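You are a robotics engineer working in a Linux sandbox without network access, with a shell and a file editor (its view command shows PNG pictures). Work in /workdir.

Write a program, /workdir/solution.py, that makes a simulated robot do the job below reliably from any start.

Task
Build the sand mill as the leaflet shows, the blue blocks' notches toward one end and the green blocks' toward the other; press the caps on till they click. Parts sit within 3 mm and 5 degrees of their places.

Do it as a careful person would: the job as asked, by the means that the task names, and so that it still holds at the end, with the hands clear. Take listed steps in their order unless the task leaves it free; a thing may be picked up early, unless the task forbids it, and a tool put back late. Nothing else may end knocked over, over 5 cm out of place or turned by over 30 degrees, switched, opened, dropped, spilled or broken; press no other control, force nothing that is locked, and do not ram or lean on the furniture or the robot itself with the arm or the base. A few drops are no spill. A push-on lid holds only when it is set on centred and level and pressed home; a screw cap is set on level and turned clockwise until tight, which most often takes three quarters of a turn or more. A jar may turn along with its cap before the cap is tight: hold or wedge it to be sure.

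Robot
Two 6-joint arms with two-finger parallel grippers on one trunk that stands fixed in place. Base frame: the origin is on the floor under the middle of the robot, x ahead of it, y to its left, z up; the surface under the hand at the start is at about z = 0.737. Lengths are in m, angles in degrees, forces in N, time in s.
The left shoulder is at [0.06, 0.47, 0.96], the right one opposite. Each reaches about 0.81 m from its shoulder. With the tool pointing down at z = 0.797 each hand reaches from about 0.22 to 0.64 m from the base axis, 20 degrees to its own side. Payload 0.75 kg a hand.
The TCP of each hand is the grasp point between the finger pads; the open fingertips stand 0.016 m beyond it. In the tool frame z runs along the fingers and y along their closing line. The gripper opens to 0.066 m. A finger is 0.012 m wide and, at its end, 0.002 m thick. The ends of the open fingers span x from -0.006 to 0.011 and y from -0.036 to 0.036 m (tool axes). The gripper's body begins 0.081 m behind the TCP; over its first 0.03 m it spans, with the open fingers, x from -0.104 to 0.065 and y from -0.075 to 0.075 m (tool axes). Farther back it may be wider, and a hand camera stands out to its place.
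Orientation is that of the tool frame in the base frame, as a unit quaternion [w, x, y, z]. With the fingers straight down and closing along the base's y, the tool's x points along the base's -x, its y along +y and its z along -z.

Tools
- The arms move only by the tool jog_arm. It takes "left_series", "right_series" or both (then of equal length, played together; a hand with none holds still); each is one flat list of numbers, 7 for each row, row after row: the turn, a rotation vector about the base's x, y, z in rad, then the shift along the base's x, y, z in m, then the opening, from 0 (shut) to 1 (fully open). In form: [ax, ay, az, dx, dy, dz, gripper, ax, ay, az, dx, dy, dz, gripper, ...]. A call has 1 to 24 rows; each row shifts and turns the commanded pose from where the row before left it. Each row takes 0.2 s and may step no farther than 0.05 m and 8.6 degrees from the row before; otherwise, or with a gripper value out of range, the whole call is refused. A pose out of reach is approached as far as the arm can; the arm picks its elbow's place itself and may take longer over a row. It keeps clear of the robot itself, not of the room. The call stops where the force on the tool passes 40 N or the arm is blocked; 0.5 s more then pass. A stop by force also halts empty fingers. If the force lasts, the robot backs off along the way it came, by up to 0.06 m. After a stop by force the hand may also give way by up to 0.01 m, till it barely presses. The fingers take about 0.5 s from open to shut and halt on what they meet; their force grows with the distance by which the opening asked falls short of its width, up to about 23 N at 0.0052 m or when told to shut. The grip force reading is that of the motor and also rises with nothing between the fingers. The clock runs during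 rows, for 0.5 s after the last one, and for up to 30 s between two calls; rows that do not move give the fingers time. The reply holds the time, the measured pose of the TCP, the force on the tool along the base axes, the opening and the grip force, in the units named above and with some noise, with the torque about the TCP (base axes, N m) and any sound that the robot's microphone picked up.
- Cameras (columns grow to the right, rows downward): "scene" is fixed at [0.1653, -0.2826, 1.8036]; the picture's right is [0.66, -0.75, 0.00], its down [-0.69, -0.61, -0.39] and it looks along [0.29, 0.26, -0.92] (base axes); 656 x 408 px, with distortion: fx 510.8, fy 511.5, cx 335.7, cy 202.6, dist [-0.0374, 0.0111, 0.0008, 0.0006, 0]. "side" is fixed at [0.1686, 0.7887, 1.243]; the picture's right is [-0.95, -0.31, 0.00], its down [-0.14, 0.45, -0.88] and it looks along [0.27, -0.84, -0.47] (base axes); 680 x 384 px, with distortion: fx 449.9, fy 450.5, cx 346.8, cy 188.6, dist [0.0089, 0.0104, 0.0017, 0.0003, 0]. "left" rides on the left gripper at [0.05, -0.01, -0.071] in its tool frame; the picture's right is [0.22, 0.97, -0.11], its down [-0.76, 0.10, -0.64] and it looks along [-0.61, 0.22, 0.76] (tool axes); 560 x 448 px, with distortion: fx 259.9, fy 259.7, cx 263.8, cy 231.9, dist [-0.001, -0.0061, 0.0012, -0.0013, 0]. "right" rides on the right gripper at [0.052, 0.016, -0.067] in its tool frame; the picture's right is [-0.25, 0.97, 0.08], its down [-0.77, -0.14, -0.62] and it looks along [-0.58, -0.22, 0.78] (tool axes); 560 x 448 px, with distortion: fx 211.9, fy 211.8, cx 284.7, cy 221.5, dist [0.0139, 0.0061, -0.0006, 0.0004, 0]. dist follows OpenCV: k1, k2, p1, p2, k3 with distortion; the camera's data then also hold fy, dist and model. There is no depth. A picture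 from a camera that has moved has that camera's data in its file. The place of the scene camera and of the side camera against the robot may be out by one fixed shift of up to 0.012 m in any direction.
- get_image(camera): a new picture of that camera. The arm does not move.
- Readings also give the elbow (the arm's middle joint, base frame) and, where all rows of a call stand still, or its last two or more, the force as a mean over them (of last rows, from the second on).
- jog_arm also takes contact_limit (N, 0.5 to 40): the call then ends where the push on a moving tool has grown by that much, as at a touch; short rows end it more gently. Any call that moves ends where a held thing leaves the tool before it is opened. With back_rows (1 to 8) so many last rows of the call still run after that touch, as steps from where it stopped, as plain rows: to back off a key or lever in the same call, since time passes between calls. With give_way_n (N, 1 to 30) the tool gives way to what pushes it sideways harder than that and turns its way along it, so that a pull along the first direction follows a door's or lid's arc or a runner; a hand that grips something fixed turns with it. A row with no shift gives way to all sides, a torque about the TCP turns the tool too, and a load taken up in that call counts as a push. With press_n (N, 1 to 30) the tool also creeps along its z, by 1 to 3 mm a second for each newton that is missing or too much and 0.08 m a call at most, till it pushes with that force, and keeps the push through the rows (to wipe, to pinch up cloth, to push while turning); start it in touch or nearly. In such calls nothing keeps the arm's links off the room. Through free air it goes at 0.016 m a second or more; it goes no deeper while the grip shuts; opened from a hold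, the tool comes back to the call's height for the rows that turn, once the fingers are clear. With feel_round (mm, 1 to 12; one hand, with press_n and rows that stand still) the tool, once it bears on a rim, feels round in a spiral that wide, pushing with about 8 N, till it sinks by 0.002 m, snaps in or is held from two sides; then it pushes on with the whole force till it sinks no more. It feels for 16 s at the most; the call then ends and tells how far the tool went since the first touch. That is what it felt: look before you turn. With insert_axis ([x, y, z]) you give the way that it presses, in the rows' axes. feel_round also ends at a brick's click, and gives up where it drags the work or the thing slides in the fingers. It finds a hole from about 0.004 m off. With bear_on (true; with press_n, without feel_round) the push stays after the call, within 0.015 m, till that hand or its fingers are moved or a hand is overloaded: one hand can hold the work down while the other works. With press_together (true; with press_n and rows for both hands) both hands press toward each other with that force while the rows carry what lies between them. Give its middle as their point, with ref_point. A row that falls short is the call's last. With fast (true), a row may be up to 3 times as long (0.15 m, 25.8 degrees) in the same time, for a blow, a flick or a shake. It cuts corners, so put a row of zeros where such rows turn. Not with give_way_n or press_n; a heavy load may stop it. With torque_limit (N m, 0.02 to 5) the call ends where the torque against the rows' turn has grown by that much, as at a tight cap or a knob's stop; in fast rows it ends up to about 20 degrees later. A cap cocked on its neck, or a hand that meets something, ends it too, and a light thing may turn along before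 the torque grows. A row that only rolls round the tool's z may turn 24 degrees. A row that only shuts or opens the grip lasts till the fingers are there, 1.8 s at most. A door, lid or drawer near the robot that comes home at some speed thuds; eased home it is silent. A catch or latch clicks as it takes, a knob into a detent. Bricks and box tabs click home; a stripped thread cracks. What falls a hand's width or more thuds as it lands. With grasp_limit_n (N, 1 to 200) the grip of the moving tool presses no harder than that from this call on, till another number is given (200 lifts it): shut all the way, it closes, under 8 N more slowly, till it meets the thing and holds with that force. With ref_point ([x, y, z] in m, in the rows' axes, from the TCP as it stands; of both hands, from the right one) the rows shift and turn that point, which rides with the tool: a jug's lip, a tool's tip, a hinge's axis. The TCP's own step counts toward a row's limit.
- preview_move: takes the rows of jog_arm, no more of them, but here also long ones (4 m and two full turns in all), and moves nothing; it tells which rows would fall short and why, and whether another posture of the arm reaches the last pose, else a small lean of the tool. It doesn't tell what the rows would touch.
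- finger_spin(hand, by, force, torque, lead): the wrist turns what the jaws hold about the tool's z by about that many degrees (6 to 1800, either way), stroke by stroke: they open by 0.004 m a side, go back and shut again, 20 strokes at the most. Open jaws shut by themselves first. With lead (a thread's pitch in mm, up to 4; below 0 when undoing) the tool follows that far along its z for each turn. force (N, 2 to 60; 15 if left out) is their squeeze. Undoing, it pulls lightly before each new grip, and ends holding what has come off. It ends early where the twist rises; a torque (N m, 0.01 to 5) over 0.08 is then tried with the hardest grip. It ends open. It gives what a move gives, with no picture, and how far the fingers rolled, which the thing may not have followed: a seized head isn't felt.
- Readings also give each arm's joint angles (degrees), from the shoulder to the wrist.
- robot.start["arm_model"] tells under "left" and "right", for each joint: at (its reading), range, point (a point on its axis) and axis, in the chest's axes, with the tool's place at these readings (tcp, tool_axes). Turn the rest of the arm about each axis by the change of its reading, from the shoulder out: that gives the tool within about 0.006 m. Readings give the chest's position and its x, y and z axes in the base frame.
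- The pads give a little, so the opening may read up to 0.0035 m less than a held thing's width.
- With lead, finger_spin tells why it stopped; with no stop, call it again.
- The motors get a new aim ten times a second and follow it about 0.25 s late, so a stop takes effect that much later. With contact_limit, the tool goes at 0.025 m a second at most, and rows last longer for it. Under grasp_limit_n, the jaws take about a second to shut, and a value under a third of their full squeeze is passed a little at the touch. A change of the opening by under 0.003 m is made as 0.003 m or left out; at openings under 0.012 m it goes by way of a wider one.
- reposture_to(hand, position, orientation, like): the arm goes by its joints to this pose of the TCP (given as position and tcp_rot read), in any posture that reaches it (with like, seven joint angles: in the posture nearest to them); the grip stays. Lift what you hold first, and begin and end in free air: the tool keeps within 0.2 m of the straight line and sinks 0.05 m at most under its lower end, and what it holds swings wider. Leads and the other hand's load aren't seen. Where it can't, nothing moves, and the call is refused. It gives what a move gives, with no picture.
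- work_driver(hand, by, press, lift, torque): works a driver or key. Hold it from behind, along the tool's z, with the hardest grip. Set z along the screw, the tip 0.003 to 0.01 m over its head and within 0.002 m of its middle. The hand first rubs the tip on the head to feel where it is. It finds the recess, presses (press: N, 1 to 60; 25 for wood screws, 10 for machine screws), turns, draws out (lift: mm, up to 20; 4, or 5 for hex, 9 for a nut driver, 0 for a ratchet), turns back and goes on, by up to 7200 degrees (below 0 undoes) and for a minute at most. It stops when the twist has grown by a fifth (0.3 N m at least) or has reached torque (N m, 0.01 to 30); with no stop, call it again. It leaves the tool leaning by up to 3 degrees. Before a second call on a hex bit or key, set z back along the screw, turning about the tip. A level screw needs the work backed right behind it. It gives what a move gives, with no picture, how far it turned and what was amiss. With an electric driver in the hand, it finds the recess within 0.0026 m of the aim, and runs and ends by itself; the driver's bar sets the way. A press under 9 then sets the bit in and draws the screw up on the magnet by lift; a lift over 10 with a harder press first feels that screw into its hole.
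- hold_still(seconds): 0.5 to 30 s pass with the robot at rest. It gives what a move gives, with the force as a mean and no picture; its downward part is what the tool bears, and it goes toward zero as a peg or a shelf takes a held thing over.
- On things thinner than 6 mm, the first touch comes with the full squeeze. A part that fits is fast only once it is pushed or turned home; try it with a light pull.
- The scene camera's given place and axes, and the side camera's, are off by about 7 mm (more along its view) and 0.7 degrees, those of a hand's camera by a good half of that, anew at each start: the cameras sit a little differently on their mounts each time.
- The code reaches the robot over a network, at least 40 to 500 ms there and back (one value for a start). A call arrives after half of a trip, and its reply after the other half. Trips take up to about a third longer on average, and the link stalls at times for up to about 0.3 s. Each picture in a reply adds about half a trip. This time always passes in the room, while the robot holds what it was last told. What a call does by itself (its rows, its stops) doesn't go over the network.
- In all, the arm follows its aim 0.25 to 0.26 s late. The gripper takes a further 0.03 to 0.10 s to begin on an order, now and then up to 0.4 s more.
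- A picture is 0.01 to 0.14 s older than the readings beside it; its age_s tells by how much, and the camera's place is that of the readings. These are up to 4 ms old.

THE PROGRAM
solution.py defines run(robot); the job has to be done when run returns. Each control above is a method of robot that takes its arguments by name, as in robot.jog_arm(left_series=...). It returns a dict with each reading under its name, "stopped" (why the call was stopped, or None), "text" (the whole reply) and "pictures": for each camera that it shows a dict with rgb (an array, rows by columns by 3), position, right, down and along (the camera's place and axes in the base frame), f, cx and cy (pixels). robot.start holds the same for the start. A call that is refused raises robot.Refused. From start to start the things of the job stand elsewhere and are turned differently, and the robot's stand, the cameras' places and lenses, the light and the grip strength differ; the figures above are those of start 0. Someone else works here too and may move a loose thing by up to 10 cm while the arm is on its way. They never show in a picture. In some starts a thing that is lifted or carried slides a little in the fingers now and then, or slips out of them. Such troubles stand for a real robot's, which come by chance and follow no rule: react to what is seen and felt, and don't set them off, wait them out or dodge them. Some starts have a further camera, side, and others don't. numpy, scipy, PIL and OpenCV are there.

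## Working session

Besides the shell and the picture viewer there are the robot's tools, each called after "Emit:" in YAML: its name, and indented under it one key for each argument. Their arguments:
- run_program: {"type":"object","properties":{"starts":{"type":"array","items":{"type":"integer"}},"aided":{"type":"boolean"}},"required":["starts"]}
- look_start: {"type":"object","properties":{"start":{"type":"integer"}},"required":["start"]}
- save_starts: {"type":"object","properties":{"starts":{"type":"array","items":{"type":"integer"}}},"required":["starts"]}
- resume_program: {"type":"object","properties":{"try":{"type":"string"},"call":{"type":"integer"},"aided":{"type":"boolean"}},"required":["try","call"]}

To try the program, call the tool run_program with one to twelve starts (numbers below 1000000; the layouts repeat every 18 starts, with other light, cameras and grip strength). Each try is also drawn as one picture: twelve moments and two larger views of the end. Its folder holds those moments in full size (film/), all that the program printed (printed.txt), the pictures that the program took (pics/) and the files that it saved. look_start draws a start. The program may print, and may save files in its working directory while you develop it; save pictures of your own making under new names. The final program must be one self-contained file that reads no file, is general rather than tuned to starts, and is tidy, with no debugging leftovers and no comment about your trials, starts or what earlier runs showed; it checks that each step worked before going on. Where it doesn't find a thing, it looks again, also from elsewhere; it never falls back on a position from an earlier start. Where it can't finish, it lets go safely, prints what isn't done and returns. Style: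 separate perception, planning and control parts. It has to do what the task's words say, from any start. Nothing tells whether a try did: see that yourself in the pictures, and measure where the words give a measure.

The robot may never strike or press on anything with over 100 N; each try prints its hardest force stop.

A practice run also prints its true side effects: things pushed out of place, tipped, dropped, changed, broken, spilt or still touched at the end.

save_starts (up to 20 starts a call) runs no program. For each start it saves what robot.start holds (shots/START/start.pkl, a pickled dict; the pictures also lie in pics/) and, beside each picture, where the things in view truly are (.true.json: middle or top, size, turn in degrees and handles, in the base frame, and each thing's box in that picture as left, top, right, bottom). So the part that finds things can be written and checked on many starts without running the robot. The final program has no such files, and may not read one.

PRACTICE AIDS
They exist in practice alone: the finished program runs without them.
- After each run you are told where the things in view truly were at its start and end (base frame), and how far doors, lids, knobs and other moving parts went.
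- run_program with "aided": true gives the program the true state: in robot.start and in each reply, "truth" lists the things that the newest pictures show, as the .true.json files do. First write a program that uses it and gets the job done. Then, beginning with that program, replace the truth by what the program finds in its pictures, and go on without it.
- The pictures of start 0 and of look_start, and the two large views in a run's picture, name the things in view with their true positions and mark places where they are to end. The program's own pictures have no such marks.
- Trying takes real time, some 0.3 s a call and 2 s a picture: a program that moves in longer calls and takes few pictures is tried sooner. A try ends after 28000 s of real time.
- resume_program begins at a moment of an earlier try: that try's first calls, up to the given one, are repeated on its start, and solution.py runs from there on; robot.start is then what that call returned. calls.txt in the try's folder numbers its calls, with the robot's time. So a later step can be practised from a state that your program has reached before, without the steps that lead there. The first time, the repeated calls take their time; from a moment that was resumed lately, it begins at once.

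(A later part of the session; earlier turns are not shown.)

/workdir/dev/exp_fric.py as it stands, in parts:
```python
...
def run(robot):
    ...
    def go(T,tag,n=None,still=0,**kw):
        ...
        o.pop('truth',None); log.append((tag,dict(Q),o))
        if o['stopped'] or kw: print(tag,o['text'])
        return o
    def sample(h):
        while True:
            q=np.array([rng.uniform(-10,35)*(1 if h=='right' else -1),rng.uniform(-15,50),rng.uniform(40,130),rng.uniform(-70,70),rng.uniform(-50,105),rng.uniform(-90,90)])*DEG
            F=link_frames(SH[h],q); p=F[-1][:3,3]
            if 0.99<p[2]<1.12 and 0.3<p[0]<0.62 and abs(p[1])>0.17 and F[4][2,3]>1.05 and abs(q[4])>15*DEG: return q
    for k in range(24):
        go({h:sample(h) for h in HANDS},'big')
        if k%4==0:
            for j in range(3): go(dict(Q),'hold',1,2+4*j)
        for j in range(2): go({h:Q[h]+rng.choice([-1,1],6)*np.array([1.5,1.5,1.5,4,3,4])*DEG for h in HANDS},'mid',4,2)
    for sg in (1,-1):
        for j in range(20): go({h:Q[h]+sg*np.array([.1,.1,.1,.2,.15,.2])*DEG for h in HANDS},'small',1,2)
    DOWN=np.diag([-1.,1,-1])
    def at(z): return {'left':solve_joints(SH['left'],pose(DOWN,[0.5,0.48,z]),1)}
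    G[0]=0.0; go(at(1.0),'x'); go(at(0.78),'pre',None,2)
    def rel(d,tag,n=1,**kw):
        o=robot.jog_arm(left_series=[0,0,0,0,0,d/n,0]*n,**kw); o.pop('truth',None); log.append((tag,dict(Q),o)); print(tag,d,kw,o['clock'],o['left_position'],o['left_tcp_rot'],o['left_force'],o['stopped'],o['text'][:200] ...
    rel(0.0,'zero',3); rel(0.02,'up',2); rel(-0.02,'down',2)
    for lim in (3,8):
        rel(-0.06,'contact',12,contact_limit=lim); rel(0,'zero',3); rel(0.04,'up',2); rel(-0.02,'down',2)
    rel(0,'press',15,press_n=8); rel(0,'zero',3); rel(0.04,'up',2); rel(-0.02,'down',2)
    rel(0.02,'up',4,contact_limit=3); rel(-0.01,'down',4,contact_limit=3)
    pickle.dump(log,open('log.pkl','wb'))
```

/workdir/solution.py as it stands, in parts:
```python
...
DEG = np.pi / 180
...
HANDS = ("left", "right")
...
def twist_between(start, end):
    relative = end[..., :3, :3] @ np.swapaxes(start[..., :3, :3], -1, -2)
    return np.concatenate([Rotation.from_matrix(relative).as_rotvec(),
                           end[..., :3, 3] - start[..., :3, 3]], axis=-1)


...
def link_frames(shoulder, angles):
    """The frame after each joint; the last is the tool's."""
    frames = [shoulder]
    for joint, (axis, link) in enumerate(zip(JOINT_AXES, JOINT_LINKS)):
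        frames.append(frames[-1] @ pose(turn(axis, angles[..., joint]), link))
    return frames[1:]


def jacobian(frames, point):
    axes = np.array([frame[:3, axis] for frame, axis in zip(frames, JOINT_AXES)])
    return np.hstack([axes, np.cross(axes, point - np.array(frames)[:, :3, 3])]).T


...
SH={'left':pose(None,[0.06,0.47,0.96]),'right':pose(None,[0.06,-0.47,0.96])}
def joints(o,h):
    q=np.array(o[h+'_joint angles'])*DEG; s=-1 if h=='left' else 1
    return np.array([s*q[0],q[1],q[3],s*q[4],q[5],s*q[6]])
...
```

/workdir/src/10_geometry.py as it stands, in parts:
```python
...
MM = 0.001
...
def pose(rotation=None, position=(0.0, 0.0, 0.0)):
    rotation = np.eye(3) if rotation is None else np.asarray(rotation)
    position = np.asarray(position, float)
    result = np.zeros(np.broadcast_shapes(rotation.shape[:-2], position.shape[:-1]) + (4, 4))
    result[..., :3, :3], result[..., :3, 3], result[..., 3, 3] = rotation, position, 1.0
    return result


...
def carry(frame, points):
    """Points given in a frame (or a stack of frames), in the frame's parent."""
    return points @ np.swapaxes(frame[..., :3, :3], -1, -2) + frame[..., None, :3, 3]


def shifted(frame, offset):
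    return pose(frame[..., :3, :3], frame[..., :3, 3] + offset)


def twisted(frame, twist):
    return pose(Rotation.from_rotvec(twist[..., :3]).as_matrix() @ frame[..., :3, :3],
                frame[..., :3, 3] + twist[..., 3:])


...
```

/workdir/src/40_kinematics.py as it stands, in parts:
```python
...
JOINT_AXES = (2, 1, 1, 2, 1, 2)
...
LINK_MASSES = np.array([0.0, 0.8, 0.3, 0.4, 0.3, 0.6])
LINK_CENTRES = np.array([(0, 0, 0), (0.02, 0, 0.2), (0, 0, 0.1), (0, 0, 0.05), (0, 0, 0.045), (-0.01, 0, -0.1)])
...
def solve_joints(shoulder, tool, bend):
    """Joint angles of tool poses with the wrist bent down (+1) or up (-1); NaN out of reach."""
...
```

Emit:
run_program:
  starts: [0,18]
  aided: true

```text
start 0: the program ran to its end; ended at 387 s after 169 calls; force stops 0; side effects: none; picture: runs/008_start0/film.png
truly, at the start (base frame, m): mill base middle [0.377, -0.01, 0.833], turned -62.0 degrees; blue side block middle [0.289, 0.177, 0.763], turned -85.0 degrees; blue side block middle [0.431, 0.239, 0.763], turned 83.0 degrees; green side block middle [0.478, 0.324, 0.776], turned -95.0 degrees; green side block middle [0.634, 0.086, 0.776], turned -90.0 degrees; red paddle wheel middle [0.397, -0.208, 0.789], turned 86.0 degrees; yellow paddle wheel middle [0.39, -0.305, 0.789], turned 86.0 degrees; mill bridge middle [0.613, -0.37, 0.755], turned -53.0 degrees; sand hopper middle [0.511, -0.446, 0.765], turned 68.0 degrees; post cap middle [0.529, 0.256, 0.746], turned 139.0 degrees; post cap middle [0.4, 0.375, 0.746], turned -60.0 degrees; post cap middle [0.612, 0.226, 0.746], turned 66.0 degrees; post cap middle [0.343, 0.298, 0.746], turned -147.0 degrees; wheel rest middle [0.394, -0.253, 0.766], turned -94.0 degrees
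truly, at the end (base frame, m): mill base middle [0.377, -0.01, 0.833], turned -62.0 degrees; blue side block middle [0.289, 0.177, 0.763], turned -85.0 degrees; blue side block middle [0.431, 0.239, 0.763], turned 83.0 degrees; green side block middle [0.478, 0.324, 0.776], turned -95.0 degrees; green side block middle [0.634, 0.086, 0.776], turned -90.0 degrees; red paddle wheel middle [0.397, -0.208, 0.789], turned 86.0 degrees; yellow paddle wheel middle [0.39, -0.305, 0.789], turned 86.0 degrees; mill bridge middle [0.613, -0.37, 0.755], turned -53.0 degrees; sand hopper middle [0.511, -0.446, 0.765], turned 68.0 degrees; post cap middle [0.529, 0.256, 0.746], turned 139.0 degrees; post cap middle [0.4, 0.375, 0.746], turned -60.0 degrees; post cap middle [0.612, 0.226, 0.746], turned 66.0 degrees; post cap middle [0.343, 0.298, 0.746], turned -147.0 degrees; wheel rest middle [0.394, -0.253, 0.766], turned -94.0 degrees; sand pail handle middle [0.791, -0.422, 0.865], turned to 93.0 degrees (shut 93.0, open -93.0)
truly, parts that move: sand pail handle turns from 93 (shut) to -93 (open) degrees: 93 at the start, 93 to 93 on the way, 93 at the end
zero 0.0 {} 361.8 [0.419, 0.771, 0.7742] [-0.302, 0.76, 0.441, 0.369] [2.2, 0.1, 3.0] None 
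up 0.02 {} 362.9 [0.4164, 0.7698, 0.7842] [-0.301, 0.764, 0.442, 0.361] [5.1, 2.4, -7.7] None 
down -0.02 {} 364.0 [0.4151, 0.7689, 0.7714] [-0.301, 0.763, 0.442, 0.362] [-4.6, -2.9, 5.3] None 
contact -0.06 {'contact_limit': 3} 367.1 [0.4152, 0.7698, 0.713] [-0.302, 0.763, 0.442, 0.363] [-3.4, -2.4, 5.7] None 
zero 0 {} 368.3 [0.4154, 0.7699, 0.7131] [-0.301, 0.763, 0.441, 0.363] [-3.0, -1.7, 6.5] None 
up 0.04 {} 369.4 [0.416, 0.7697, 0.7448] [-0.302, 0.763, 0.442, 0.362] [3.3, 1.2, -8.2] None 
down -0.02 {} 370.5 [0.415, 0.7692, 0.7329] [-0.301, 0.763, 0.441, 0.363] [-3.2, -3.6, 6.1] None 
contact -0.06 {'contact_limit': 8} 373.5 [0.4137, 0.7697, 0.6726] [-0.302, 0.762, 0.443, 0.362] [-2.7, -2.0, 6.7] None 
zero 0 {} 374.8 [0.4137, 0.7697, 0.6725] [-0.302, 0.762, 0.443, 0.362] [-3.6, -2.1, 6.0] None 
up 0.04 {} 375.9 [0.4134, 0.77, 0.7053] [-0.303, 0.762, 0.445, 0.361] [1.9, 2.2, -8.1] None 
down -0.02 {} 376.9 [0.4138, 0.7699, 0.6923] [-0.302, 0.762, 0.443, 0.362] [-3.5, -1.0, 6.6] None 
press 0 {'press_n': 8} 380.6 [0.4299, 0.8064, 0.6657] [-0.301, 0.761, 0.444, 0.365] [-4.9, -2.9, 6.0] None 
zero 0 {} 381.9 [0.4301, 0.8068, 0.6652] [-0.301, 0.761, 0.444, 0.365] [-4.8, -4.0, 5.3] None 
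up 0.04 {} 383.0 [0.4286, 0.8073, 0.6963] [-0.3, 0.764, 0.442, 0.361] [4.4, 1.9, -8.3] None 
down -0.02 {} 384.0 [0.4273, 0.8071, 0.6843] [-0.301, 0.763, 0.442, 0.362] [-3.8, -3.1, 5.8] None 
up 0.02 {'contact_limit': 3} 385.4 [0.4276, 0.8076, 0.6868] [-0.301, 0.762, 0.443, 0.363] [-1.7, -0.6, 4.0] stopped in row 3 (left hand): the force on the tool changed by as much as was asked; the commanded pose now lies on the row's line, as far along as the tool got 
down -0.01 {'contact_limit': 3} 386.8 [0.428, 0.8079, 0.6766] [-0.302, 0.763, 0.443, 0.362] [-3.5, -2.2, 6.6] None

start 18: the program ran to its end; ended at 336 s after 169 calls; force stops 2, the hardest at 46 N; side effects: none; picture: runs/008_start18/film.png
truly, at the start (base frame, m): mill base middle [0.377, -0.01, 0.833], turned -62.0 degrees; blue side block middle [0.289, 0.177, 0.763], turned -85.0 degrees; blue side block middle [0.431, 0.239, 0.763], turned 83.0 degrees; green side block middle [0.478, 0.324, 0.776], turned -95.0 degrees; green side block middle [0.634, 0.086, 0.776], turned -90.0 degrees; red paddle wheel middle [0.397, -0.208, 0.789], turned 86.0 degrees; yellow paddle wheel middle [0.39, -0.305, 0.789], turned 86.0 degrees; mill bridge middle [0.613, -0.37, 0.755], turned -53.0 degrees; sand hopper middle [0.511, -0.446, 0.765], turned 68.0 degrees; post cap middle [0.529, 0.256, 0.746], turned 139.0 degrees; post cap middle [0.4, 0.375, 0.746], turned -60.0 degrees; post cap middle [0.612, 0.226, 0.746], turned 66.0 degrees; post cap middle [0.343, 0.298, 0.746], turned -147.0 degrees; wheel rest middle [0.394, -0.253, 0.766], turned -94.0 degrees
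truly, at the end (base frame, m): mill base middle [0.377, -0.01, 0.833], turned -62.0 degrees; blue side block middle [0.289, 0.177, 0.763], turned -85.0 degrees; blue side block middle [0.431, 0.239, 0.763], turned 83.0 degrees; green side block middle [0.478, 0.313, 0.776], turned -97.0 degrees; green side block middle [0.634, 0.086, 0.776], turned -90.0 degrees; red paddle wheel middle [0.397, -0.208, 0.789], turned 86.0 degrees; yellow paddle wheel middle [0.39, -0.305, 0.789], turned 86.0 degrees; mill bridge middle [0.613, -0.37, 0.755], turned -53.0 degrees; sand hopper middle [0.511, -0.446, 0.765], turned 68.0 degrees; post cap middle [0.529, 0.256, 0.746], turned 139.0 degrees; post cap middle [0.382, 0.358, 0.746], turned -32.0 degrees; post cap middle [0.612, 0.226, 0.746], turned 66.0 degrees; post cap middle [0.343, 0.298, 0.746], turned -147.0 degrees; sand pail handle middle [0.791, -0.422, 0.865], turned to 93.0 degrees (shut 93.0, open -93.0); sand pail middle [0.839, -0.435, 0.807], turned -105.0 degrees
truly, parts that move: sand pail handle turns from 93 (shut) to -93 (open) degrees: 93 at the start, 93 to 93 on the way, 93 at the end
ints allow a turn about the tool's z of: [100.0, -240.0]
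the left forearm leant on something, up to 23 N
chest position: [-0.0001, -0.0, 0.96]
chest axes: [[1.0, 0.0, 0.0003], [0.0, 1.0, 0.0001], [-0.0003, -0.0001, 1.0]]
hardest press of base, trunk or arm so far: 44 N
stops so far: 5, the hardest at 46 N
stopped in row 3 (left hand): the force on the tool passed its limit at 40 N (the readings are from after the stop); the commanded pose is now the measured one
zero 0.0 {} 316.5 [0.4574, 0.8006, 0.8058] [-0.068, 0.269, 0.438, 0.855] [-4.4, -1.9, 7.1] None 
up 0.02 {} 317.5 [0.4568, 0.8004, 0.8156] [-0.066, 0.271, 0.44, 0.854] [2.7, 2.3, -9.8] None 
down -0.02 {} 318.4 [0.4584, 0.801, 0.8064] [-0.067, 0.27, 0.437, 0.855] [-4.1, -1.8, 7.2] None 
contact -0.06 {'contact_limit': 3} 319.2 [0.4582, 0.8011, 0.8059] [-0.067, 0.27, 0.437, 0.855] [-4.2, -0.7, 7.6] None 
zero 0 {} 320.3 [0.4582, 0.8011, 0.8059] [-0.067, 0.27, 0.437, 0.855] [-4.5, -1.5, 7.2] None 
up 0.04 {} 321.2 [0.4579, 0.801, 0.8354] [-0.067, 0.271, 0.44, 0.854] [4.1, 2.3, -8.9] None 
down -0.02 {} 322.2 [0.4585, 0.8006, 0.8256] [-0.068, 0.27, 0.438, 0.855] [-4.1, -1.7, 5.9] None 
contact -0.06 {'contact_limit': 8} 323.8 [0.4581, 0.8002, 0.8043] [-0.067, 0.27, 0.437, 0.855] [-3.5, -1.5, 7.0] None 
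zero 0 {} 324.9 [0.4581, 0.8002, 0.8043] [-0.067, 0.27, 0.437, 0.855] [-3.9, -2.4, 6.3] None 
up 0.04 {} 325.9 [0.4577, 0.8002, 0.8353] [-0.066, 0.27, 0.439, 0.854] [2.7, 2.5, -8.6] None 
down -0.02 {} 326.8 [0.4577, 0.8006, 0.8256] [-0.069, 0.271, 0.439, 0.854] [-3.9, -1.0, 5.9] None 
press 0 {'press_n': 8} 330.3 [0.4768, 0.8348, 0.8342] [-0.067, 0.28, 0.443, 0.849] [-2.2, -2.1, -5.4] None 
zero 0 {} 331.5 [0.4769, 0.8349, 0.8342] [-0.067, 0.28, 0.443, 0.849] [-1.5, -2.4, -5.3] None 
up 0.04 {} 332.4 [0.4806, 0.837, 0.8774] [-0.066, 0.274, 0.441, 0.852] [3.8, 1.6, -9.1] None 
down -0.02 {} 333.4 [0.4807, 0.8367, 0.8681] [-0.068, 0.274, 0.438, 0.853] [-4.7, -3.3, 5.9] None 
up 0.02 {'contact_limit': 3} 334.6 [0.48, 0.8369, 0.867] [-0.068, 0.275, 0.44, 0.852] [-2.8, -2.5, 3.3] stopped in row 3 (left hand): the force on the tool changed by as much as was asked; the commanded pose now lies on the row's line, as far along as the tool got 
down -0.01 {'contact_limit': 3} 335.7 [0.4804, 0.8371, 0.8673] [-0.068, 0.273, 0.439, 0.853] [-0.2, -0.3, 1.0] stopped in row 3 (left hand): the force on the tool changed by as much as was asked; the commanded pose now lies on the row's line, as far along as the tool got
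```

```bash
cd /workdir && export OMP_NUM_THREADS=1 && cat > /tmp/a.py <<'E'
exec(open('/workdir/solution.py').read())
np.set_printoptions(precision=1,suppress=True,linewidth=170)
for s in (0,18):
  L=pickle.load(open(f'/workdir/runs/008_start{s}/log.pkl','rb'))
  for i,(tag,Q,o) in enumerate(L):
    e=[(joints(o,h)-Q[h])/DEG for h in HANDS]
    if s==0 and tag=='big' or np.abs(e).max()>8 or o.get('stopped'): print(i,tag,o['clock'],(Q['left']/DEG).round(),e[0],(Q['right']/DEG).round(),e[1],o.get('stopped'))
    if np.abs(e).max()>8: print(o['text'][-700:]); break
E
python3 /tmp/a.py
```

```text
1 big 8.1 [-32.  48.  41.  51. 102.  82.] [ 0.1  1.6 -3.  -1.3  2.1  1.8] [ 26.  21.  66. -12.  77.  23.] [-0.   1.2 -0.7  1.2  0.2 -0.3] None
7 big 31.1 [  7. -10. 118.  19.  27. -61.] [-0.6  0.7 -0.3  0.9  0.4 -0.8] [ 20.   6. 104.  -6.  29.  52.] [ 0.2  0.5  0.   1.  -0.2 -1.1] None
10 big 44.8 [-14.  -0. 110. -46.  39.   6.] [ 0.2 -0.6  0.8 -0.3 -0.4 -0.2] [  9.  40.  47.  53.  96. -43.] [-0.2  1.  -1.   1.1  1.3  1.6] None
13 big 54.9 [-29.   6.  86.  13.  62. -63.] [ 0.1 -0.1  0.5  0.3 -0.1 -0.2] [  4.   0.  99. -33.  84. -41.] [-0.3  1.4 -2.6  2.1  2.1 -1.4] None
16 big 64.1 [-32.  12.  75.  16.  53.  29.] [ 0.8  0.4 -0.3 -1.9  1.3  1.3] [ 24.  -4. 102. -20.  92.  45.] [-0.3  0.3 -1.2  0.2  0.5 -1.1] None
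22 big 79.3 [ -4.   9.  84.  -4.  77. -59.] [-0.5  1.  -0.3  0.6  0.  -0.1] [ -3.  -9. 106.  50.  88.   2.] [-0.3  0.5 -0.7  0.4  0.4  1.1] None
25 big 89.8 [-22.  11.  85. -42.  94. -54.] [ 0.3 -0.3 -0.2  0.8 -0.1 -0.9] [ 32.   8.  79. -28. 101. -24.] [-1.1  0.6 -2.   1.8  1.7 -1.4] None
28 big 101.1 [  3.   4. 101.  29.  56.  48.] [ 0.3  1.3 -1.5 -2.5  1.6  2. ] [ -6.  -8. 117. -20.  38.   1.] [-0.6  0.5 -1.2  3.2  1.1 -4.1] None
31 big 112.2 [ -2.   9. 116. -70.  88. -30.] [ 0.3 -1.2 -0.1  0.6 -0.8 -1.3] [ 18.  21.  75.  33.  95. -19.] [-0.9  0.1  0.1  1.   0.8  0.9] None
37 big 130.7 [-10.  11.  93.  27.  90.  17.] [ 0.7 -0.  -0.6 -1.4  1.   0.8] [ 31.  12. 109.  70. -38.  37.] [ 0.   1.4 -1.   1.  -0.9 -1.6] None
40 big 143.6 [-35.  32.  71.  59.  60. -30.] [ 2.2 -4.3  5.2 -6.6  0.7  7.5] [-10.  12.  79.   5.  56. -62.] [ 1.5 -1.4  4.8  8.  -3.  14.3] None
: [0.02, 0.08, 0.03]
left_grip_width: 0.0659
left_finger_force: 0.0
left_joint angles: [32.6, 27.6, 0.0, 75.8, -52.0, 61.1, 22.5]
left_elbow: [0.2208, 0.3671, 1.1979]
right_position: [0.5806, -0.5104, 1.0607]
right_tcp_rot: [0.301, -0.287, 0.909, -0.044]
right_force: [-2.1, 0.7, -5.4]
right_torque: [0.08, -0.06, -0.11]
right_grip_width: 0.0659
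right_finger_force: 0.1
right_joint angles: [-8.3, 10.2, 0.0, 83.9, 12.6, 52.5, -48.0]
right_elbow: [0.17, -0.4861, 1.2449]
left joints allow a turn about the tool's z of: [190.0, -150.0]
right joints allow a turn about the tool's z of: [220.0, -120.0]
chest position: [0.0, 0.0001, 0.9599]
chest axes: [[1.0, 0.0, 0.0], [0.0, 1.0, 0.0], [0.0, 0.0, 1.0]]
40 big 134.3 [-35.  32.  71.  59.  60. -30.] [ 15.5  -9.7  12.5 -18.5  15.6  30.8] [-10.  12.  79.   5.  56. -62.] [ 24.9   0.3  19.6  11.8 -56.2  81.5] None
89, 0.4142, 1.215]
right_position: [0.6284, -0.3173, 1.0672]
right_tcp_rot: [0.52, 0.147, 0.805, 0.245]
right_force: [-5.4, 0.1, 0.5]
right_torque: [-0.06, 0.11, 0.02]
right_grip_width: 0.066
right_finger_force: 0.0
right_joint angles: [15.1, 11.9, 0.0, 98.7, 16.4, -0.7, 19.2]
right_elbow: [0.176, -0.439, 1.2408]
right hand out of reach, approached as far as the arm can: row 1 (row 1: the arm can't take that pose from this posture; short by 0.006 m and 3.0 degrees)
left joints allow a turn about the tool's z of: [170.0, -170.0]
right joints allow a turn about the tool's z of: [230.0, -300.0]
chest position: [-0.0001, -0.0, 0.96]
chest axes: [[1.0, 0.0, 0.0], [0.0, 1.0, 0.0], [0.0, 0.0, 1.0]]
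```

```bash
cd /workdir && export OMP_NUM_THREADS=1 && cat > /tmp/a.py <<'E'
exec(open('/workdir/solution.py').read())
np.set_printoptions(precision=1,suppress=True,linewidth=200)
for s in (0,):
  L=pickle.load(open(f'/workdir/runs/008_start{s}/log.pkl','rb'))
  for h in ('left',):
    for i in range(1,28):
      tag,Q,o=L[i]; q=joints(o,h); d=(Q[h]-L[i-1][1][h])/DEG; F=link_frames(SH[h],q); J=jacobian(F,F[-1][:3,3])
      print(i,tag,'d',np.sign(d).astype(int),'e',(Q[h]-q)/DEG,'tau',-J.T@np.r_[o[h+'_torque'],o[h+'_force']],twist_between(F[-1],link_frames(SH[h],Q[h])[-1])*np.r_[[1/DEG]*3,[1000]*3])
print(L[3][2]['text'][:300])
E
python3 /tmp/a.py
```

```text
1 big d [ 1  1 -1  1  1  1] e [-0.1 -1.6  3.   1.3 -2.1 -1.8] tau [-2.4 -0.3 -2.6  0.4 -3.6  0. ] [ 0.8 -2.  -0.6  1.8  2.3  3.4]
2 hold d [0 0 0 0 0 0] e [-0.1 -1.6  3.1  1.  -2.1 -1.9] tau [-2.1  0.2 -1.9  0.1 -3.1  0.1] [ 0.6 -1.8 -0.5  1.3  1.9  2.2]
3 hold d [0 0 0 0 0 0] e [-0.1 -1.6  3.1  1.  -2.1 -1.9] tau [-2.  -0.3 -2.1  0.3 -2.9  0.1] [ 0.6 -1.8 -0.5  1.3  1.9  2.2]
4 hold d [0 0 0 0 0 0] e [-0.1 -1.7  3.1  1.  -2.1 -1.9] tau [-2.2 -0.5 -2.2  0.3 -3.   0.1] [ 0.5 -1.9 -0.5  1.2  1.9  3.1]
5 mid d [ 1  1  1 -1 -1  1] e [-0.  -1.9  4.1  0.9 -2.6 -2. ] tau [ 0.6  1.9  1.2 -0.5  0.2  0.1] [ 0.6 -1.5 -0.6  0.5  3.2 -0.4]
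6 mid d [ 1 -1 -1  1  1 -1] e [ 0.1 -3.4  2.9  0.9 -2.2 -2.5] tau [ 0.1 -2.5 -1.2  0.8  0.3 -0.2] [-0.5 -4.  -0.1  1.5  3.7 19.2]
7 big d [ 1 -1  1 -1 -1 -1] e [ 0.6 -0.7  0.3 -0.9 -0.4  0.8] tau [ 0.3 -0.   2.1 -0.1  1.1 -0. ] [-0.2 -0.7  0.2 -1.9  2.4  3.8]
8 mid d [-1 -1 -1  1 -1 -1] e [ 0.1 -0.5 -0.7 -0.3 -0.1  0.3] tau [-0.1 -2.1 -1.5  0.1 -0.4 -0. ] [ 0.  -1.3 -0.1  1.6  0.2  9.7]
9 mid d [ 1 -1 -1  1 -1  1] e [ 0.2 -0.7 -0.8 -0.1  0.3  0.2] tau [ 0.2 -1.5 -1.6  0.2 -0.6  0.1] [ 0.2 -1.2  0.2 -0.2  1.7 11.4]
10 big d [-1  1 -1 -1  1  1] e [-0.2  0.6 -0.8  0.3  0.4  0.2] tau [ 0.9  0.3 -1.5 -0.2 -1.   0. ] [ 0.3 -0.1 -0.6  2.2 -2.2 -0.1]
11 mid d [ 1 -1 -1 -1 -1 -1] e [ 0.5 -0.8 -0.4  0.2  0.6  0.5] tau [ 0.4 -1.6  0.2  0.1  0.3  0. ] [ 0.1 -1.1 -0.2  0.3  3.4  8.5]
12 mid d [-1  1 -1  1  1  1] e [-0.1  0.4 -0.8  0.2  0.4  0.8] tau [ 0.4  0.  -2.2 -0.2 -1.1  0.1] [ 0.5 -0.6 -0.9  2.2 -1.6  1.7]
13 big d [-1  1 -1  1  1 -1] e [-0.1  0.1 -0.5 -0.3  0.1  0.2] tau [-1.1 -0.5 -2.8 -0.1 -1.8 -0.1] [-0.3 -0.1 -0.3  0.7 -2.1  1.7]
14 mid d [1 1 1 1 1 1] e [ 0.3  0.2 -0.1 -0.1  0.2  0.3] tau [0.3 1.3 1.1 0.1 0.3 0.1] [ 0.2  0.4  0.1  0.9  2.2 -1.8]
15 mid d [ 1 -1  1 -1  1  1] e [ 0.3 -0.9  0.  -0.2  0.3  0.1] tau [0.9 0.  3.1 0.  2.4 0.1] [-0.4 -0.4  0.3 -1.3  2.9  6.2]
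16 big d [-1  1 -1  1 -1  1] e [-0.8 -0.4  0.3  1.9 -1.3 -1.3] tau [-0.7 -0.8 -3.1  0.1 -2.2  0.1] [ 0.1 -1.9 -0.1  0.1 -4.   5.3]
17 hold d [0 0 0 0 0 0] e [-0.8 -0.4  0.3  1.9 -1.1 -1.4] tau [-0.2 -0.1 -1.6  0.2 -1.3  0.1] [ 0.2 -1.7  0.  -0.3 -3.6  4.8]
18 hold d [0 0 0 0 0 0] e [-0.8 -0.4  0.3  1.9 -1.1 -1.4] tau [-0.6 -0.5 -2.1  0.1 -1.5  0.1] [ 0.2 -1.7  0.  -0.3 -3.6  4.8]
19 hold d [0 0 0 0 0 0] e [-0.8 -0.4  0.3  1.9 -1.1 -1.4] tau [-0.4 -0.4 -2.1  0.1 -1.6  0.1] [ 0.2 -1.7  0.  -0.3 -3.6  4.8]
20 mid d [-1 -1  1  1 -1 -1] e [-0.8 -1.8  1.4  2.4 -1.1 -2.5] tau [ 0.3 -0.1  3.  -0.2  2.2 -0. ] [-0.4 -2.   0.7 -5.3  0.4 10.7]
21 mid d [-1  1  1 -1 -1 -1] e [-0.5 -0.3  0.8  1.8 -0.9 -2. ] tau [ 0.   1.2  1.5 -0.2  0.6 -0.1] [-0.  -0.8  0.7 -0.8 -0.8 -0.4]
22 big d [ 1 -1  1 -1  1 -1] e [ 0.5 -1.   0.3 -0.6 -0.   0.1] tau [-0.   0.1  1.8 -0.   1.4 -0.1] [-0.6 -0.7  0.4 -1.9  1.9  6.3]
23 mid d [ 1 -1  1 -1 -1 -1] e [ 0.7 -0.8  0.2 -0.9 -0.   0.5] tau [-0.3  0.2  3.  -0.1  2.1 -0.1] [-0.8 -0.7  0.3 -1.2  2.4  5.6]
24 mid d [-1  1 -1 -1 -1  1] e [ 0.1  0.1 -0.3 -0.8 -0.   0.9] tau [ 0.6 -1.  -3.3 -0.1 -2.   0.1] [-0.6 -0.4 -0.7  1.3 -2.   1.8]
25 big d [-1  1  1 -1  1  1] e [-0.3  0.3  0.2 -0.8  0.1  0.9] tau [ 0.4  0.2 -0.8 -0.2 -0.7  0. ] [-0.9  0.3 -1.  -2.4 -3.5 -1.2]
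26 mid d [-1 -1  1  1  1  1] e [-0.3 -1.   0.9 -0.2 -0.2  1.2] tau [-1.4 -0.5  1.7  0.1  1.6  0.1] [-0.8 -0.8 -1.1 -5.2 -0.5  2.5]
27 mid d [ 1 -1 -1  1  1  1] e [ 0.4 -0.8 -0.1 -0.1  0.2  1.2] tau [ 0.5 -1.5 -0.9 -0.1  0.4  0.1] [-0.9 -1.2 -0.7 -0.2  2.5  5.6]
clock: 11.4
left_position: [0.5823, 0.3222, 0.9941]
left_tcp_rot: [-0.269, 0.732, 0.531, 0.332]
left_force: [-13.0, 7.3, -1.7]
left_mean force: [-13.15, 7.4, -1.63]
left_torque: [-0.09, 0.01, 0.08]
left_grip_width: 0.0659
left_finger_force: 0.0
left_joint angles: [31.6, 49.5, 0.0, 38.2, -49.9, 104.2
```

```bash
cd /workdir && export OMP_NUM_THREADS=1 && cat > dev/fric.py <<'E'
exec(open('/workdir/src/10_geometry.py').read()+open('/workdir/src/40_kinematics.py').read()+open('/workdir/dev/exp_fric.py').read())
np.set_printoptions(precision=2,suppress=True,linewidth=200)
U=np.r_[[1/DEG]*3,[1000]*3]
def grav(F):
    c=np.array([carry(f,p[None])[0] for f,p in zip(F,LINK_CENTRES)])
    return np.array([sum(np.cross(c[k]-F[j][:3,3],[0,0,-9.81*LINK_MASSES[k]])@F[j][:3,JOINT_AXES[j]] for k in range(j,6)) for j in range(6)])
for s in (0,18):
  L=pickle.load(open(f'/workdir/runs/008_start{s}/log.pkl','rb'))
  for h in HANDS:
    D=[(L[i][1][h],joints(L[i][2],h),np.sign(L[i][1][h]-L[i-1][1][h])) for i in range(1,37) if L[i][0]!='hold']
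    Qc,Qm,S=(np.array(x) for x in zip(*D)); G=np.array([grav(link_frames(SH[h],q)) for q in Qm]); T=link_frames(SH[h],Qc)[-1]
    def res(x):
        Tc=shifted(T@twisted(pose(),np.r_[x[:3]*DEG,0,0,0]),x[3:6]*MM)
        e=(solve_joints(SH[h],Tc,1)-Qm)/DEG
        return np.r_[((e+x[6:12]*G-S*(x[12:18]+x[18:24]*abs(G)))/0.1).ravel(),x/np.r_[[2]*3,[10]*3,[1]*12,[.3]*6]]
    r=least_squares(res,np.zeros(24),loss='soft_l1'); print(s,h,L[0][2][h+'_tcp_rot']); print(r.x.reshape(-1,6),'rms',r.fun[:-24].reshape(-1,6).std(0)*0.1,'G',abs(G).mean(0))
E
python3 dev/fric.py
```

```text
0 left [-0.009, 0.001, 1.0, 0.006]
[[ 0.74 -0.94 -0.02 -0.12 -0.31  8.06]
 [ 0.    0.19  0.1   0.69  0.29 -0.28]
 [ 0.23  0.34  0.66  0.09  0.04  0.24]
 [-0.    0.05 -0.06  0.23  0.2   0.01]] rms [0.12 0.12 0.2  0.18 0.16 0.24] G [0.   6.06 4.02 0.27 0.28 0.02]
0 right [-0.007, -0.003, 1.0, -0.01]
[[-1.23 -0.87  0.04  0.12 -0.06 10.66]
 [-0.    0.18  0.1   0.66  0.7   0.55]
 [ 0.28  0.26 -0.12  0.11  0.03  0.28]
 [-0.    0.06  0.15  0.24 -0.14  0.06]] rms [0.12 0.14 0.17 0.19 0.14 0.26] G [0.   5.9  3.96 0.32 0.16 0.03]
18 left [-0.009, 0.001, 1.0, 0.004]
[[ 0.44 -0.87  0.05  0.8  -0.55  5.6 ]
 [ 0.    0.16  0.13  0.54  0.36  0.3 ]
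 [ 0.23  0.44 -0.22  0.08  0.18  0.26]
 [-0.    0.03  0.17  0.26 -0.07 -0.05]] rms [0.09 0.12 0.16 0.23 0.15 0.22] G [0.   6.07 4.01 0.27 0.28 0.02]
18 right [-0.006, -0.004, 1.0, -0.01]
[[-1.37 -0.76 -0.04  0.59  0.31 10.39]
 [-0.    0.15  0.14  0.55  0.33 -0.17]
 [ 0.25  0.04  0.08  0.16  0.14  0.24]
 [-0.    0.09  0.11  0.19  0.14 -0.01]] rms [0.09 0.15 0.23 0.12 0.19 0.19] G [0.   5.9  3.96 0.32 0.16 0.03]
```

```bash
cd /workdir && export OMP_NUM_THREADS=1 && cat > /tmp/a.py <<'E'
exec(open('/workdir/solution.py').read())
np.set_printoptions(precision=2,suppress=True,linewidth=200)
def toolof(o,h):
    q=o[h+'_tcp_rot']; return pose(Rotation.from_quat(q[1:]+q[:1]).as_matrix(),o[h+'_position'])
L=pickle.load(open(f'/workdir/runs/008_start0/log.pkl','rb'))
ids=[i for i,e in enumerate(L) if e[0]=='small']
for h in ('right',):
    C=toolof(L[ids[0]-1][2],h); b=np.sign(joints(L[ids[0]][2],h)[4]); q0=solve_joints(SH[h],C,b); m0=joints(L[ids[0]-1][2],h); p0=C[:3,3].copy(); print(m0/DEG)
    for i in ids:
      tag,Q,o=L[i]; C=twisted(C,twist_between(link_frames(SH[h],L[i-1][1][h])[-1],link_frames(SH[h],Q[h])[-1]))
      print((solve_joints(SH[h],C,b)-q0)/DEG,(joints(o,h)-m0)/DEG,(o[h+'_position']-p0)*1000)
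E
python3 /tmp/a.py
```

```text
[ 14.2  38.7  54.5  44.5 113.7  33.9]
[ 0.07  0.05  0.43  0.23 -0.41 -0.14] [0. 0. 0. 0. 0. 0.] [0.1 0.1 0. ]
[ 0.14  0.11  0.85  0.47 -0.81 -0.28] [ 0.   0.   0.2  0.1 -0.9 -0.1] [ 2.   1.8 -0.9]
[ 0.21  0.16  1.26  0.71 -1.22 -0.41] [ 0.   0.1  0.3  0.4 -1.1 -0.1] [ 2.3  2.7 -1.7]
[ 0.28  0.22  1.67  0.95 -1.61 -0.55] [ 0.   0.1  0.8  0.7 -1.6 -0.2] [ 1.9  3.9 -3.5]
[ 0.35  0.29  2.08  1.19 -2.01 -0.68] [ 0.   0.1  1.4  0.9 -2.  -0.4] [ 1.9  4.6 -5.7]
[ 0.42  0.35  2.48  1.44 -2.4  -0.81] [ 0.   0.3  1.6  1.1 -2.2 -0.6] [ 1.8  5.4 -8.1]
[ 0.5   0.42  2.88  1.68 -2.79 -0.94] [ 0.   0.4  2.7  1.5 -2.8 -1.2] [  1.    6.5 -12.2]
[ 0.58  0.49  3.27  1.93 -3.17 -1.07] [ 0.   0.4  2.6  1.6 -2.8 -1.2] [  0.8   6.6 -12.1]
[ 0.65  0.56  3.66  2.18 -3.55 -1.2 ] [ 0.1  0.4  3.   2.  -3.6 -1.3] [  1.6   9.4 -13.6]
[ 0.73  0.63  4.05  2.44 -3.93 -1.33] [ 0.3  0.4  3.3  2.  -3.8 -1.3] [  0.8  11.  -15. ]
[ 0.81  0.71  4.43  2.69 -4.31 -1.46] [ 0.3  0.4  3.8  2.3 -4.4 -1.3] [  0.8  12.5 -16.6]
[ 0.89  0.78  4.8   2.95 -4.68 -1.58] [ 0.4  0.5  4.1  2.5 -4.6 -1.6] [  0.4  13.7 -18.3]
[ 0.97  0.86  5.17  3.21 -5.05 -1.71] [ 0.5  0.5  4.8  2.8 -5.3 -1.7] [ -0.2  15.6 -21.3]
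[ 1.05  0.94  5.54  3.46 -5.41 -1.83] [ 0.6  0.5  5.2  3.  -5.5 -1.9] [ -1.   16.7 -22.6]
[ 1.13  1.03  5.91  3.73 -5.77 -1.96] [ 0.6  0.5  6.   3.3 -6.2 -2.2] [ -1.7  18.3 -25.9]
[ 1.22  1.11  6.27  3.99 -6.13 -2.08] [ 0.7  0.6  6.3  3.6 -6.3 -2.4] [ -2.6  19.4 -26.4]
[ 1.3   1.2   6.62  4.25 -6.49 -2.2 ] [ 0.8  0.7  6.8  3.9 -6.9 -2.4] [ -2.8  21.3 -29.1]
[ 1.39  1.28  6.98  4.52 -6.84 -2.32] [ 1.   0.7  7.2  3.9 -7.3 -2.6] [ -3.8  22.6 -31. ]
[ 1.48  1.37  7.33  4.79 -7.19 -2.45] [ 1.   0.7  7.6  4.2 -7.5 -2.6] [ -4.3  23.5 -32.5]
[ 1.57  1.47  7.67  5.06 -7.54 -2.57] [ 1.   0.9  7.6  4.6 -7.8 -2.6] [ -3.5  25.  -33.6]
[ 1.48  1.37  7.33  4.79 -7.19 -2.45] [ 1.   0.9  7.6  4.6 -7.6 -2.6] [ -4.   24.8 -33.7]
[ 1.39  1.28  6.98  4.52 -6.84 -2.32] [ 1.   0.9  7.7  4.4 -7.3 -2.6] [ -4.9  23.6 -33.8]
[ 1.3   1.2   6.62  4.25 -6.49 -2.2 ] [ 1.   0.9  7.7  4.2 -7.  -2.6] [ -5.5  23.  -33.9]
[ 1.22  1.11  6.27  3.99 -6.13 -2.08] [ 1.   0.9  6.7  3.8 -6.3 -2.5] [ -5.   21.6 -30.2]
[ 1.13  1.03  5.91  3.73 -5.77 -1.96] [ 1.   0.9  6.6  3.8 -6.1 -2.4] [ -5.4  21.2 -29.7]
[ 1.05  0.94  5.54  3.46 -5.41 -1.83] [ 1.   0.9  6.1  3.5 -5.7 -2.3] [ -4.6  20.5 -28.2]
[ 0.97  0.86  5.17  3.21 -5.05 -1.71] [ 1.   0.9  5.9  3.  -5.4 -2.3] [ -5.1  19.  -27.8]
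[ 0.89  0.78  4.8   2.95 -4.68 -1.58] [ 0.9  0.9  5.8  3.  -5.2 -2.3] [ -4.9  18.1 -27.1]
[ 0.81  0.71  4.43  2.69 -4.31 -1.46] [ 0.8  0.9  4.7  2.8 -4.3 -1.8] [ -4.1  16.3 -22.4]
[ 0.73  0.63  4.05  2.44 -3.93 -1.33] [ 0.8  0.9  4.1  2.4 -3.9 -1.7] [ -3.5  15.2 -20.6]
[ 0.65  0.56  3.66  2.18 -3.55 -1.2 ] [ 0.6  0.9  4.1  2.4 -3.6 -1.7] [ -3.3  13.2 -20.3]
[ 0.58  0.49  3.27  1.93 -3.17 -1.07] [ 0.6  0.9  3.8  2.1 -3.4 -1.7] [ -2.9  12.4 -19.5]
[ 0.5   0.42  2.88  1.68 -2.79 -0.94] [ 0.6  0.8  2.8  1.7 -2.7 -1.2] [ -2.   11.  -15.8]
[ 0.42  0.35  2.48  1.44 -2.4  -0.81] [ 0.5  0.8  2.8  1.7 -2.7 -1.1] [ -1.7  10.1 -15.6]
[ 0.35  0.29  2.08  1.19 -2.01 -0.68] [ 0.4  0.8  2.6  1.4 -2.1 -1. ] [ -2.    7.8 -14.8]
[ 0.28  0.22  1.67  0.95 -1.61 -0.55] [ 0.3  0.8  2.1  1.2 -1.7 -1. ] [ -1.6   6.4 -13.1]
[ 0.21  0.16  1.26  0.71 -1.22 -0.41] [ 0.3  0.8  1.5  0.6 -1.4 -1. ] [ -0.8   4.8 -11.6]
[ 0.14  0.11  0.85  0.47 -0.81 -0.28] [ 0.1  0.8  1.4  0.6 -1.1 -0.9] [ -0.9   3.5 -10.8]
[ 0.07  0.05  0.43  0.23 -0.41 -0.14] [ 0.1  0.8  0.7  0.2 -0.5 -0.7] [-0.2  2.  -8.4]
[ 0. -0.  0. -0. -0. -0.] [ 0.   0.8  0.6  0.2 -0.3 -0.6] [-0.2  0.5 -7.7]
```

```bash
cd /workdir && python3 - <<'E'
s=open('dev/exp_fric.py').read()
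a=s.index("    for k in range(24):"); b=s.index("    DOWN=np.diag")
s=s[:a]+'''    DOWN=np.diag([-1.,1,-1])
    for h in HANDS: Q[h]=solve_joints(SH[h],pose(DOWN,np.array(robot.start[h+'_position'])+[0,0,0.008]),1)
    go({'left':np.array([-30,25,65,20,70,20])*DEG,'right':np.array([25,10,95,-30,50,30])*DEG},'big',None,3)
    for j,st in enumerate((.07,.09,.1,.12,.1,.12)):
        go({h:Q[h]+np.eye(6)[j]*2*DEG for h in HANDS},'pre',2,2)
        for sg,n in ((1,10),(-1,22)):
            for k in range(n): go({h:Q[h]+sg*st*np.eye(6)[j]*DEG for h in HANDS},'j%d'%j,1,1)
    for k in range(6): go(dict(Q),'hold',1,3)
'''+s[b:]
open('dev/exp_fric2.py','w').write(s)
E
cat src/10_geometry.py src/40_kinematics.py dev/exp_fric2.py > solution.py
```

```text
(no output)
```

Emit:
run_program:
  starts: [0]
  aided: true

```text
start 0: the program ran to its end; ended at 261 s after 225 calls; force stops 0; side effects: none; picture: runs/009_start0/film.png
truly, at the start (base frame, m): mill base middle [0.377, -0.01, 0.833], turned -62.0 degrees; blue side block middle [0.289, 0.177, 0.763], turned -85.0 degrees; blue side block middle [0.431, 0.239, 0.763], turned 83.0 degrees; green side block middle [0.478, 0.324, 0.776], turned -95.0 degrees; green side block middle [0.634, 0.086, 0.776], turned -90.0 degrees; red paddle wheel middle [0.397, -0.208, 0.789], turned 86.0 degrees; yellow paddle wheel middle [0.39, -0.305, 0.789], turned 86.0 degrees; mill bridge middle [0.613, -0.37, 0.755], turned -53.0 degrees; sand hopper middle [0.511, -0.446, 0.765], turned 68.0 degrees; post cap middle [0.529, 0.256, 0.746], turned 139.0 degrees; post cap middle [0.4, 0.375, 0.746], turned -60.0 degrees; post cap middle [0.612, 0.226, 0.746], turned 66.0 degrees; post cap middle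 [0.343, 0.298, 0.746], turned -147.0 degrees; wheel rest middle [0.394, -0.253, 0.766], turned -94.0 degrees
truly, at the end (base frame, m): mill base middle [0.377, -0.01, 0.833], turned -62.0 degrees; blue side block middle [0.289, 0.177, 0.763], turned -85.0 degrees; blue side block middle [0.431, 0.239, 0.763], turned 83.0 degrees; green side block middle [0.478, 0.324, 0.776], turned -95.0 degrees; green side block middle [0.634, 0.086, 0.776], turned -90.0 degrees; red paddle wheel middle [0.397, -0.208, 0.789], turned 86.0 degrees; yellow paddle wheel middle [0.39, -0.305, 0.789], turned 86.0 degrees; mill bridge middle [0.613, -0.37, 0.755], turned -53.0 degrees; sand hopper middle [0.511, -0.446, 0.765], turned 68.0 degrees; post cap middle [0.529, 0.256, 0.746], turned 139.0 degrees; post cap middle [0.4, 0.375, 0.746], turned -60.0 degrees; post cap middle [0.612, 0.226, 0.746], turned 66.0 degrees; post cap middle [0.343, 0.298, 0.746], turned -147.0 degrees; wheel rest middle [0.394, -0.253, 0.766], turned -94.0 degrees; sand pail handle middle [0.791, -0.422, 0.865], turned to 93.0 degrees (shut 93.0, open -93.0); tennis ball middle [0.827, 0.468, 0.772], turned -49.0 degrees
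truly, parts that move: sand pail handle turns from 93 (shut) to -93 (open) degrees: 93 at the start, 93 to 93 on the way, 93 at the end
zero 0.0 {} 238.2 [0.4981, 0.4781, 0.7779] [-0.005, 0.004, 1.0, 0.001] [1.1, 0.2, 2.6] None 
up 0.02 {} 239.3 [0.491, 0.4781, 0.7832] [-0.023, 0.004, 1.0, 0.0] [1.8, -0.6, -4.6] None 
down -0.02 {} 240.4 [0.4975, 0.4782, 0.7772] [-0.005, 0.004, 1.0, 0.001] [0.8, -0.7, 2.7] None 
contact -0.06 {'contact_limit': 3} 241.9 [0.4958, 0.4782, 0.7607] [-0.009, 0.004, 1.0, 0.0] [8.1, -0.2, -4.6] stopped in row 4 (left hand): the force on the tool changed by as much as was asked; the commanded pose now lies on the row's line, as far along as the tool got 
zero 0 {} 243.2 [0.4937, 0.4777, 0.7605] [-0.015, 0.004, 1.0, -0.001] [5.4, 0.5, -4.3] None 
up 0.04 {} 244.3 [0.49, 0.4776, 0.796] [-0.02, 0.004, 1.0, -0.001] [2.0, -0.3, -6.4] None 
down -0.02 {} 245.4 [0.4962, 0.4779, 0.7891] [-0.006, 0.004, 1.0, 0.0] [-1.0, 0.2, 2.0] None 
contact -0.06 {'contact_limit': 8} 248.1 [0.4973, 0.4779, 0.752] [-0.006, 0.004, 1.0, -0.001] [0.2, 0.2, 4.3] stopped in row 10 (left hand): the force on the tool changed by as much as was asked; the commanded pose now lies on the row's line, as far along as the tool got 
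zero 0 {} 249.4 [0.4973, 0.4779, 0.752] [-0.006, 0.004, 1.0, -0.001] [0.7, -0.5, 3.2] None 
up 0.04 {} 250.4 [0.4934, 0.4777, 0.7833] [-0.015, 0.004, 1.0, -0.001] [1.4, -0.2, -5.5] None 
down -0.02 {} 251.5 [0.4992, 0.4779, 0.7765] [0.0, 0.003, 1.0, -0.001] [-0.9, 0.9, 3.3] None 
press 0 {'press_n': 8} 255.2 [0.4999, 0.4781, 0.7517] [0.001, 0.003, 1.0, -0.001] [-2.9, 0.3, 11.5] None 
zero 0 {} 256.4 [0.4999, 0.4781, 0.7517] [0.001, 0.003, 1.0, -0.001] [-3.4, 0.3, 10.5] None 
up 0.04 {} 257.5 [0.4937, 0.4777, 0.7762] [-0.015, 0.003, 1.0, -0.002] [0.9, -0.5, -4.9] None 
down -0.02 {} 258.6 [0.4977, 0.478, 0.7683] [-0.004, 0.003, 1.0, -0.001] [-7.3, -1.2, 2.1] None 
up 0.02 {'contact_limit': 3} 260.0 [0.4958, 0.4778, 0.7687] [-0.01, 0.003, 1.0, -0.002] [-3.8, -0.9, 1.2] stopped in row 4 (left hand): the force on the tool changed by as much as was asked; the commanded pose now lies on the row's line, as far along as the tool got 
down -0.01 {'contact_limit': 3} 261.3 [0.4962, 0.4781, 0.7663] [-0.008, 0.002, 1.0, 0.0] [-1.9, 0.2, -1.3] stopped in row 3 (left hand): the force on the tool changed by as much as was asked; the commanded pose now lies on the row's line, as far along as the tool got
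```

```bash
cd /workdir && export OMP_NUM_THREADS=1 && cat > /tmp/a.py <<'E'
exec(open('/workdir/solution.py').read())
import glob
np.set_printoptions(precision=1,suppress=True,linewidth=250)
L=pickle.load(open(sorted(glob.glob('/workdir/runs/*/log.pkl'))[-1],'rb'))
for h in HANDS:
  for j in range(6):
    ids=[i for i,e in enumerate(L) if e[0]=='j%d'%j]; ids=[ids[0]-1]+ids
    q=np.array([joints(L[i][2],h) for i in ids])/DEG; p=np.array([L[i][2][h+'_position'] for i in ids])
    F=link_frames(SH[h],q[0]*DEG); J=jacobian(F,p[0])[3:,j]
    d=np.diff(p,axis=0)@J/(J@J)/DEG if j<5 else np.diff(q[:,5])
    print(h,j,(d*100).round().astype(int),'others',np.ptp(q,axis=0))
  print([L[i][2][h+'_position'] for i,e in enumerate(L) if e[0]=='hold'])
E
python3 /tmp/a.py
```

```text
left 0 [  0   3   0  11   8   0  13   9  15  -4   0   0   0   0   0   0  -1  -8  -6   0   0 -12 -17   0  -1  -5 -11  -5 -12 -11   0  -5] others [0.8 0.3 0.3 0.4 0.4 0.3]
left 1 [  0  38   3  14   0   5   0   9   9  30   5   0   0 -19  -9   1   0  -4   0   1   0   0   1  -2   0   2  -6   1   0  -3 -31   1] others [0.2 1.  0.5 0.4 0.9 0.3]
left 2 [  6  18  11  -1  23   4  14   0  14  -1   0   4   0   9 -11 -13 -51   1 -13 -11  -2   4  -1   1 -14 -24 -27 -14   0   0   3 -18] others [0.  0.1 2.  0.4 0.8 0.3]
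left 3 [  0   0  37   0   2   0  35   0   0   0   3   0   3   0  -2 -33   0 -25   0 -38   0   0 -41   1 -13  -7   0   0 -37   0   0 -34] others [0.1 0.  0.2 2.2 0.6 0.2]
left 4 [ 26   0  67   0   0  25   0  -1   0   0   0   0  36   0   0 -53   0 -18   0 -20  -2  -3  -9   0  -9   0 -37  -7   0   0  -5 -14] others [0.  0.1 0.3 0.3 1.5 0.2]
left 5 [  0  20   0  20  20   0  20   0  20  20   0   0   0   0 -40   0   0 -20   0   0   0 -60   0   0   0 -30   0   0   0   0 -70 -10] others [0.  0.  0.2 0.2 0.8 2.3]
[[0.5687, 0.2646, 0.9973], [0.5687, 0.2646, 0.9973], [0.5687, 0.2646, 0.9973], [0.5687, 0.2646, 0.9973], [0.5687, 0.2646, 0.9973], [0.5687, 0.2646, 0.9973]]
right 0 [  0   0   4   0   0  10   0  19   1   1   0   1   0   0   1   3   0   3  -4 -19  -1  -3   0 -15   0 -15  -4 -16   0 -14   1 -11] others [1.1 0.  0.  0.5 0.5 0.7]
right 1 [  0   3  11   6  10   0  14  59   0  16   0  -2   0   0 -16  -5   0   2  -7   0   0   2   3   0   0 -14  -1  -5   0 -11 -26   0] others [0.  0.8 0.5 0.4 1.2 0.2]
right 2 [ 26   0  16  14   0   7   5   0  26   8   0   0   7  -2   7 -12   3   0 -10   0 -24   0 -10 -24  -4  -1 -27  -7  -4   0 -33   0] others [0.  0.  1.4 0.5 0.5 0.7]
right 3 [ 18   0   0  15   0  13   0  86   3   0   0   0 -24   0  -1   1 -65  -1   0 -22   0   0   0   0 -78  -8   0   0 -17  -3 -35   0] others [0.  0.1 0.1 2.3 0.8 0.2]
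right 4 [  0   0   0  84   6   0   0   0  -8  33   1   0   1 -24   0 -45   4   4   0 -68   3   4   0   0   0 -84   0   1   9  13   0 -87] others [0.  0.  0.2 0.3 2.5 0. ]
right 5 [  0   0  30  10   0   0  10  60   0  20   0   0   0   0   0   0   0   0 -70   0 -30   0   0   0   0 -30   0   0   0 -10   0   0] others [0.  0.  0.  0.4 0.5 1.4]
[[0.5268, -0.3247, 0.9786], [0.5268, -0.3247, 0.9786], [0.5268, -0.3247, 0.9786], [0.5268, -0.3247, 0.9786], [0.5268, -0.3247, 0.9786], [0.5268, -0.3247, 0.9786]]
```

```bash
cd /workdir && export OMP_NUM_THREADS=1 && cat > /tmp/a.py <<'E'
exec(open('/workdir/solution.py').read())
import glob
L=pickle.load(open(sorted(glob.glob('/workdir/runs/*/log.pkl'))[-1],'rb'))
im=np.full((1080,1700,3),255,np.uint8)
for k,h in enumerate(HANDS):
  ids=range(1,200)
  q=np.array([joints(L[i][2],h) for i in ids])/DEG; c=np.array([L[i][1][h] for i in ids])/DEG
  for j in range(6):
    for arr,col in ((c,(255,0,0)),(q,(0,0,255))):
      y=(j*180+120-(arr[:,j]-c[0,j])*36); x=k*850+np.arange(len(y))*4.2
      cv2.polylines(im,[np.stack([x,y],1).astype(np.int32)],False,col,1,cv2.LINE_AA)
cv2.imwrite('/workdir/out/a.png',im)
E
python3 /tmp/a.py
```

```text
(no output)
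```

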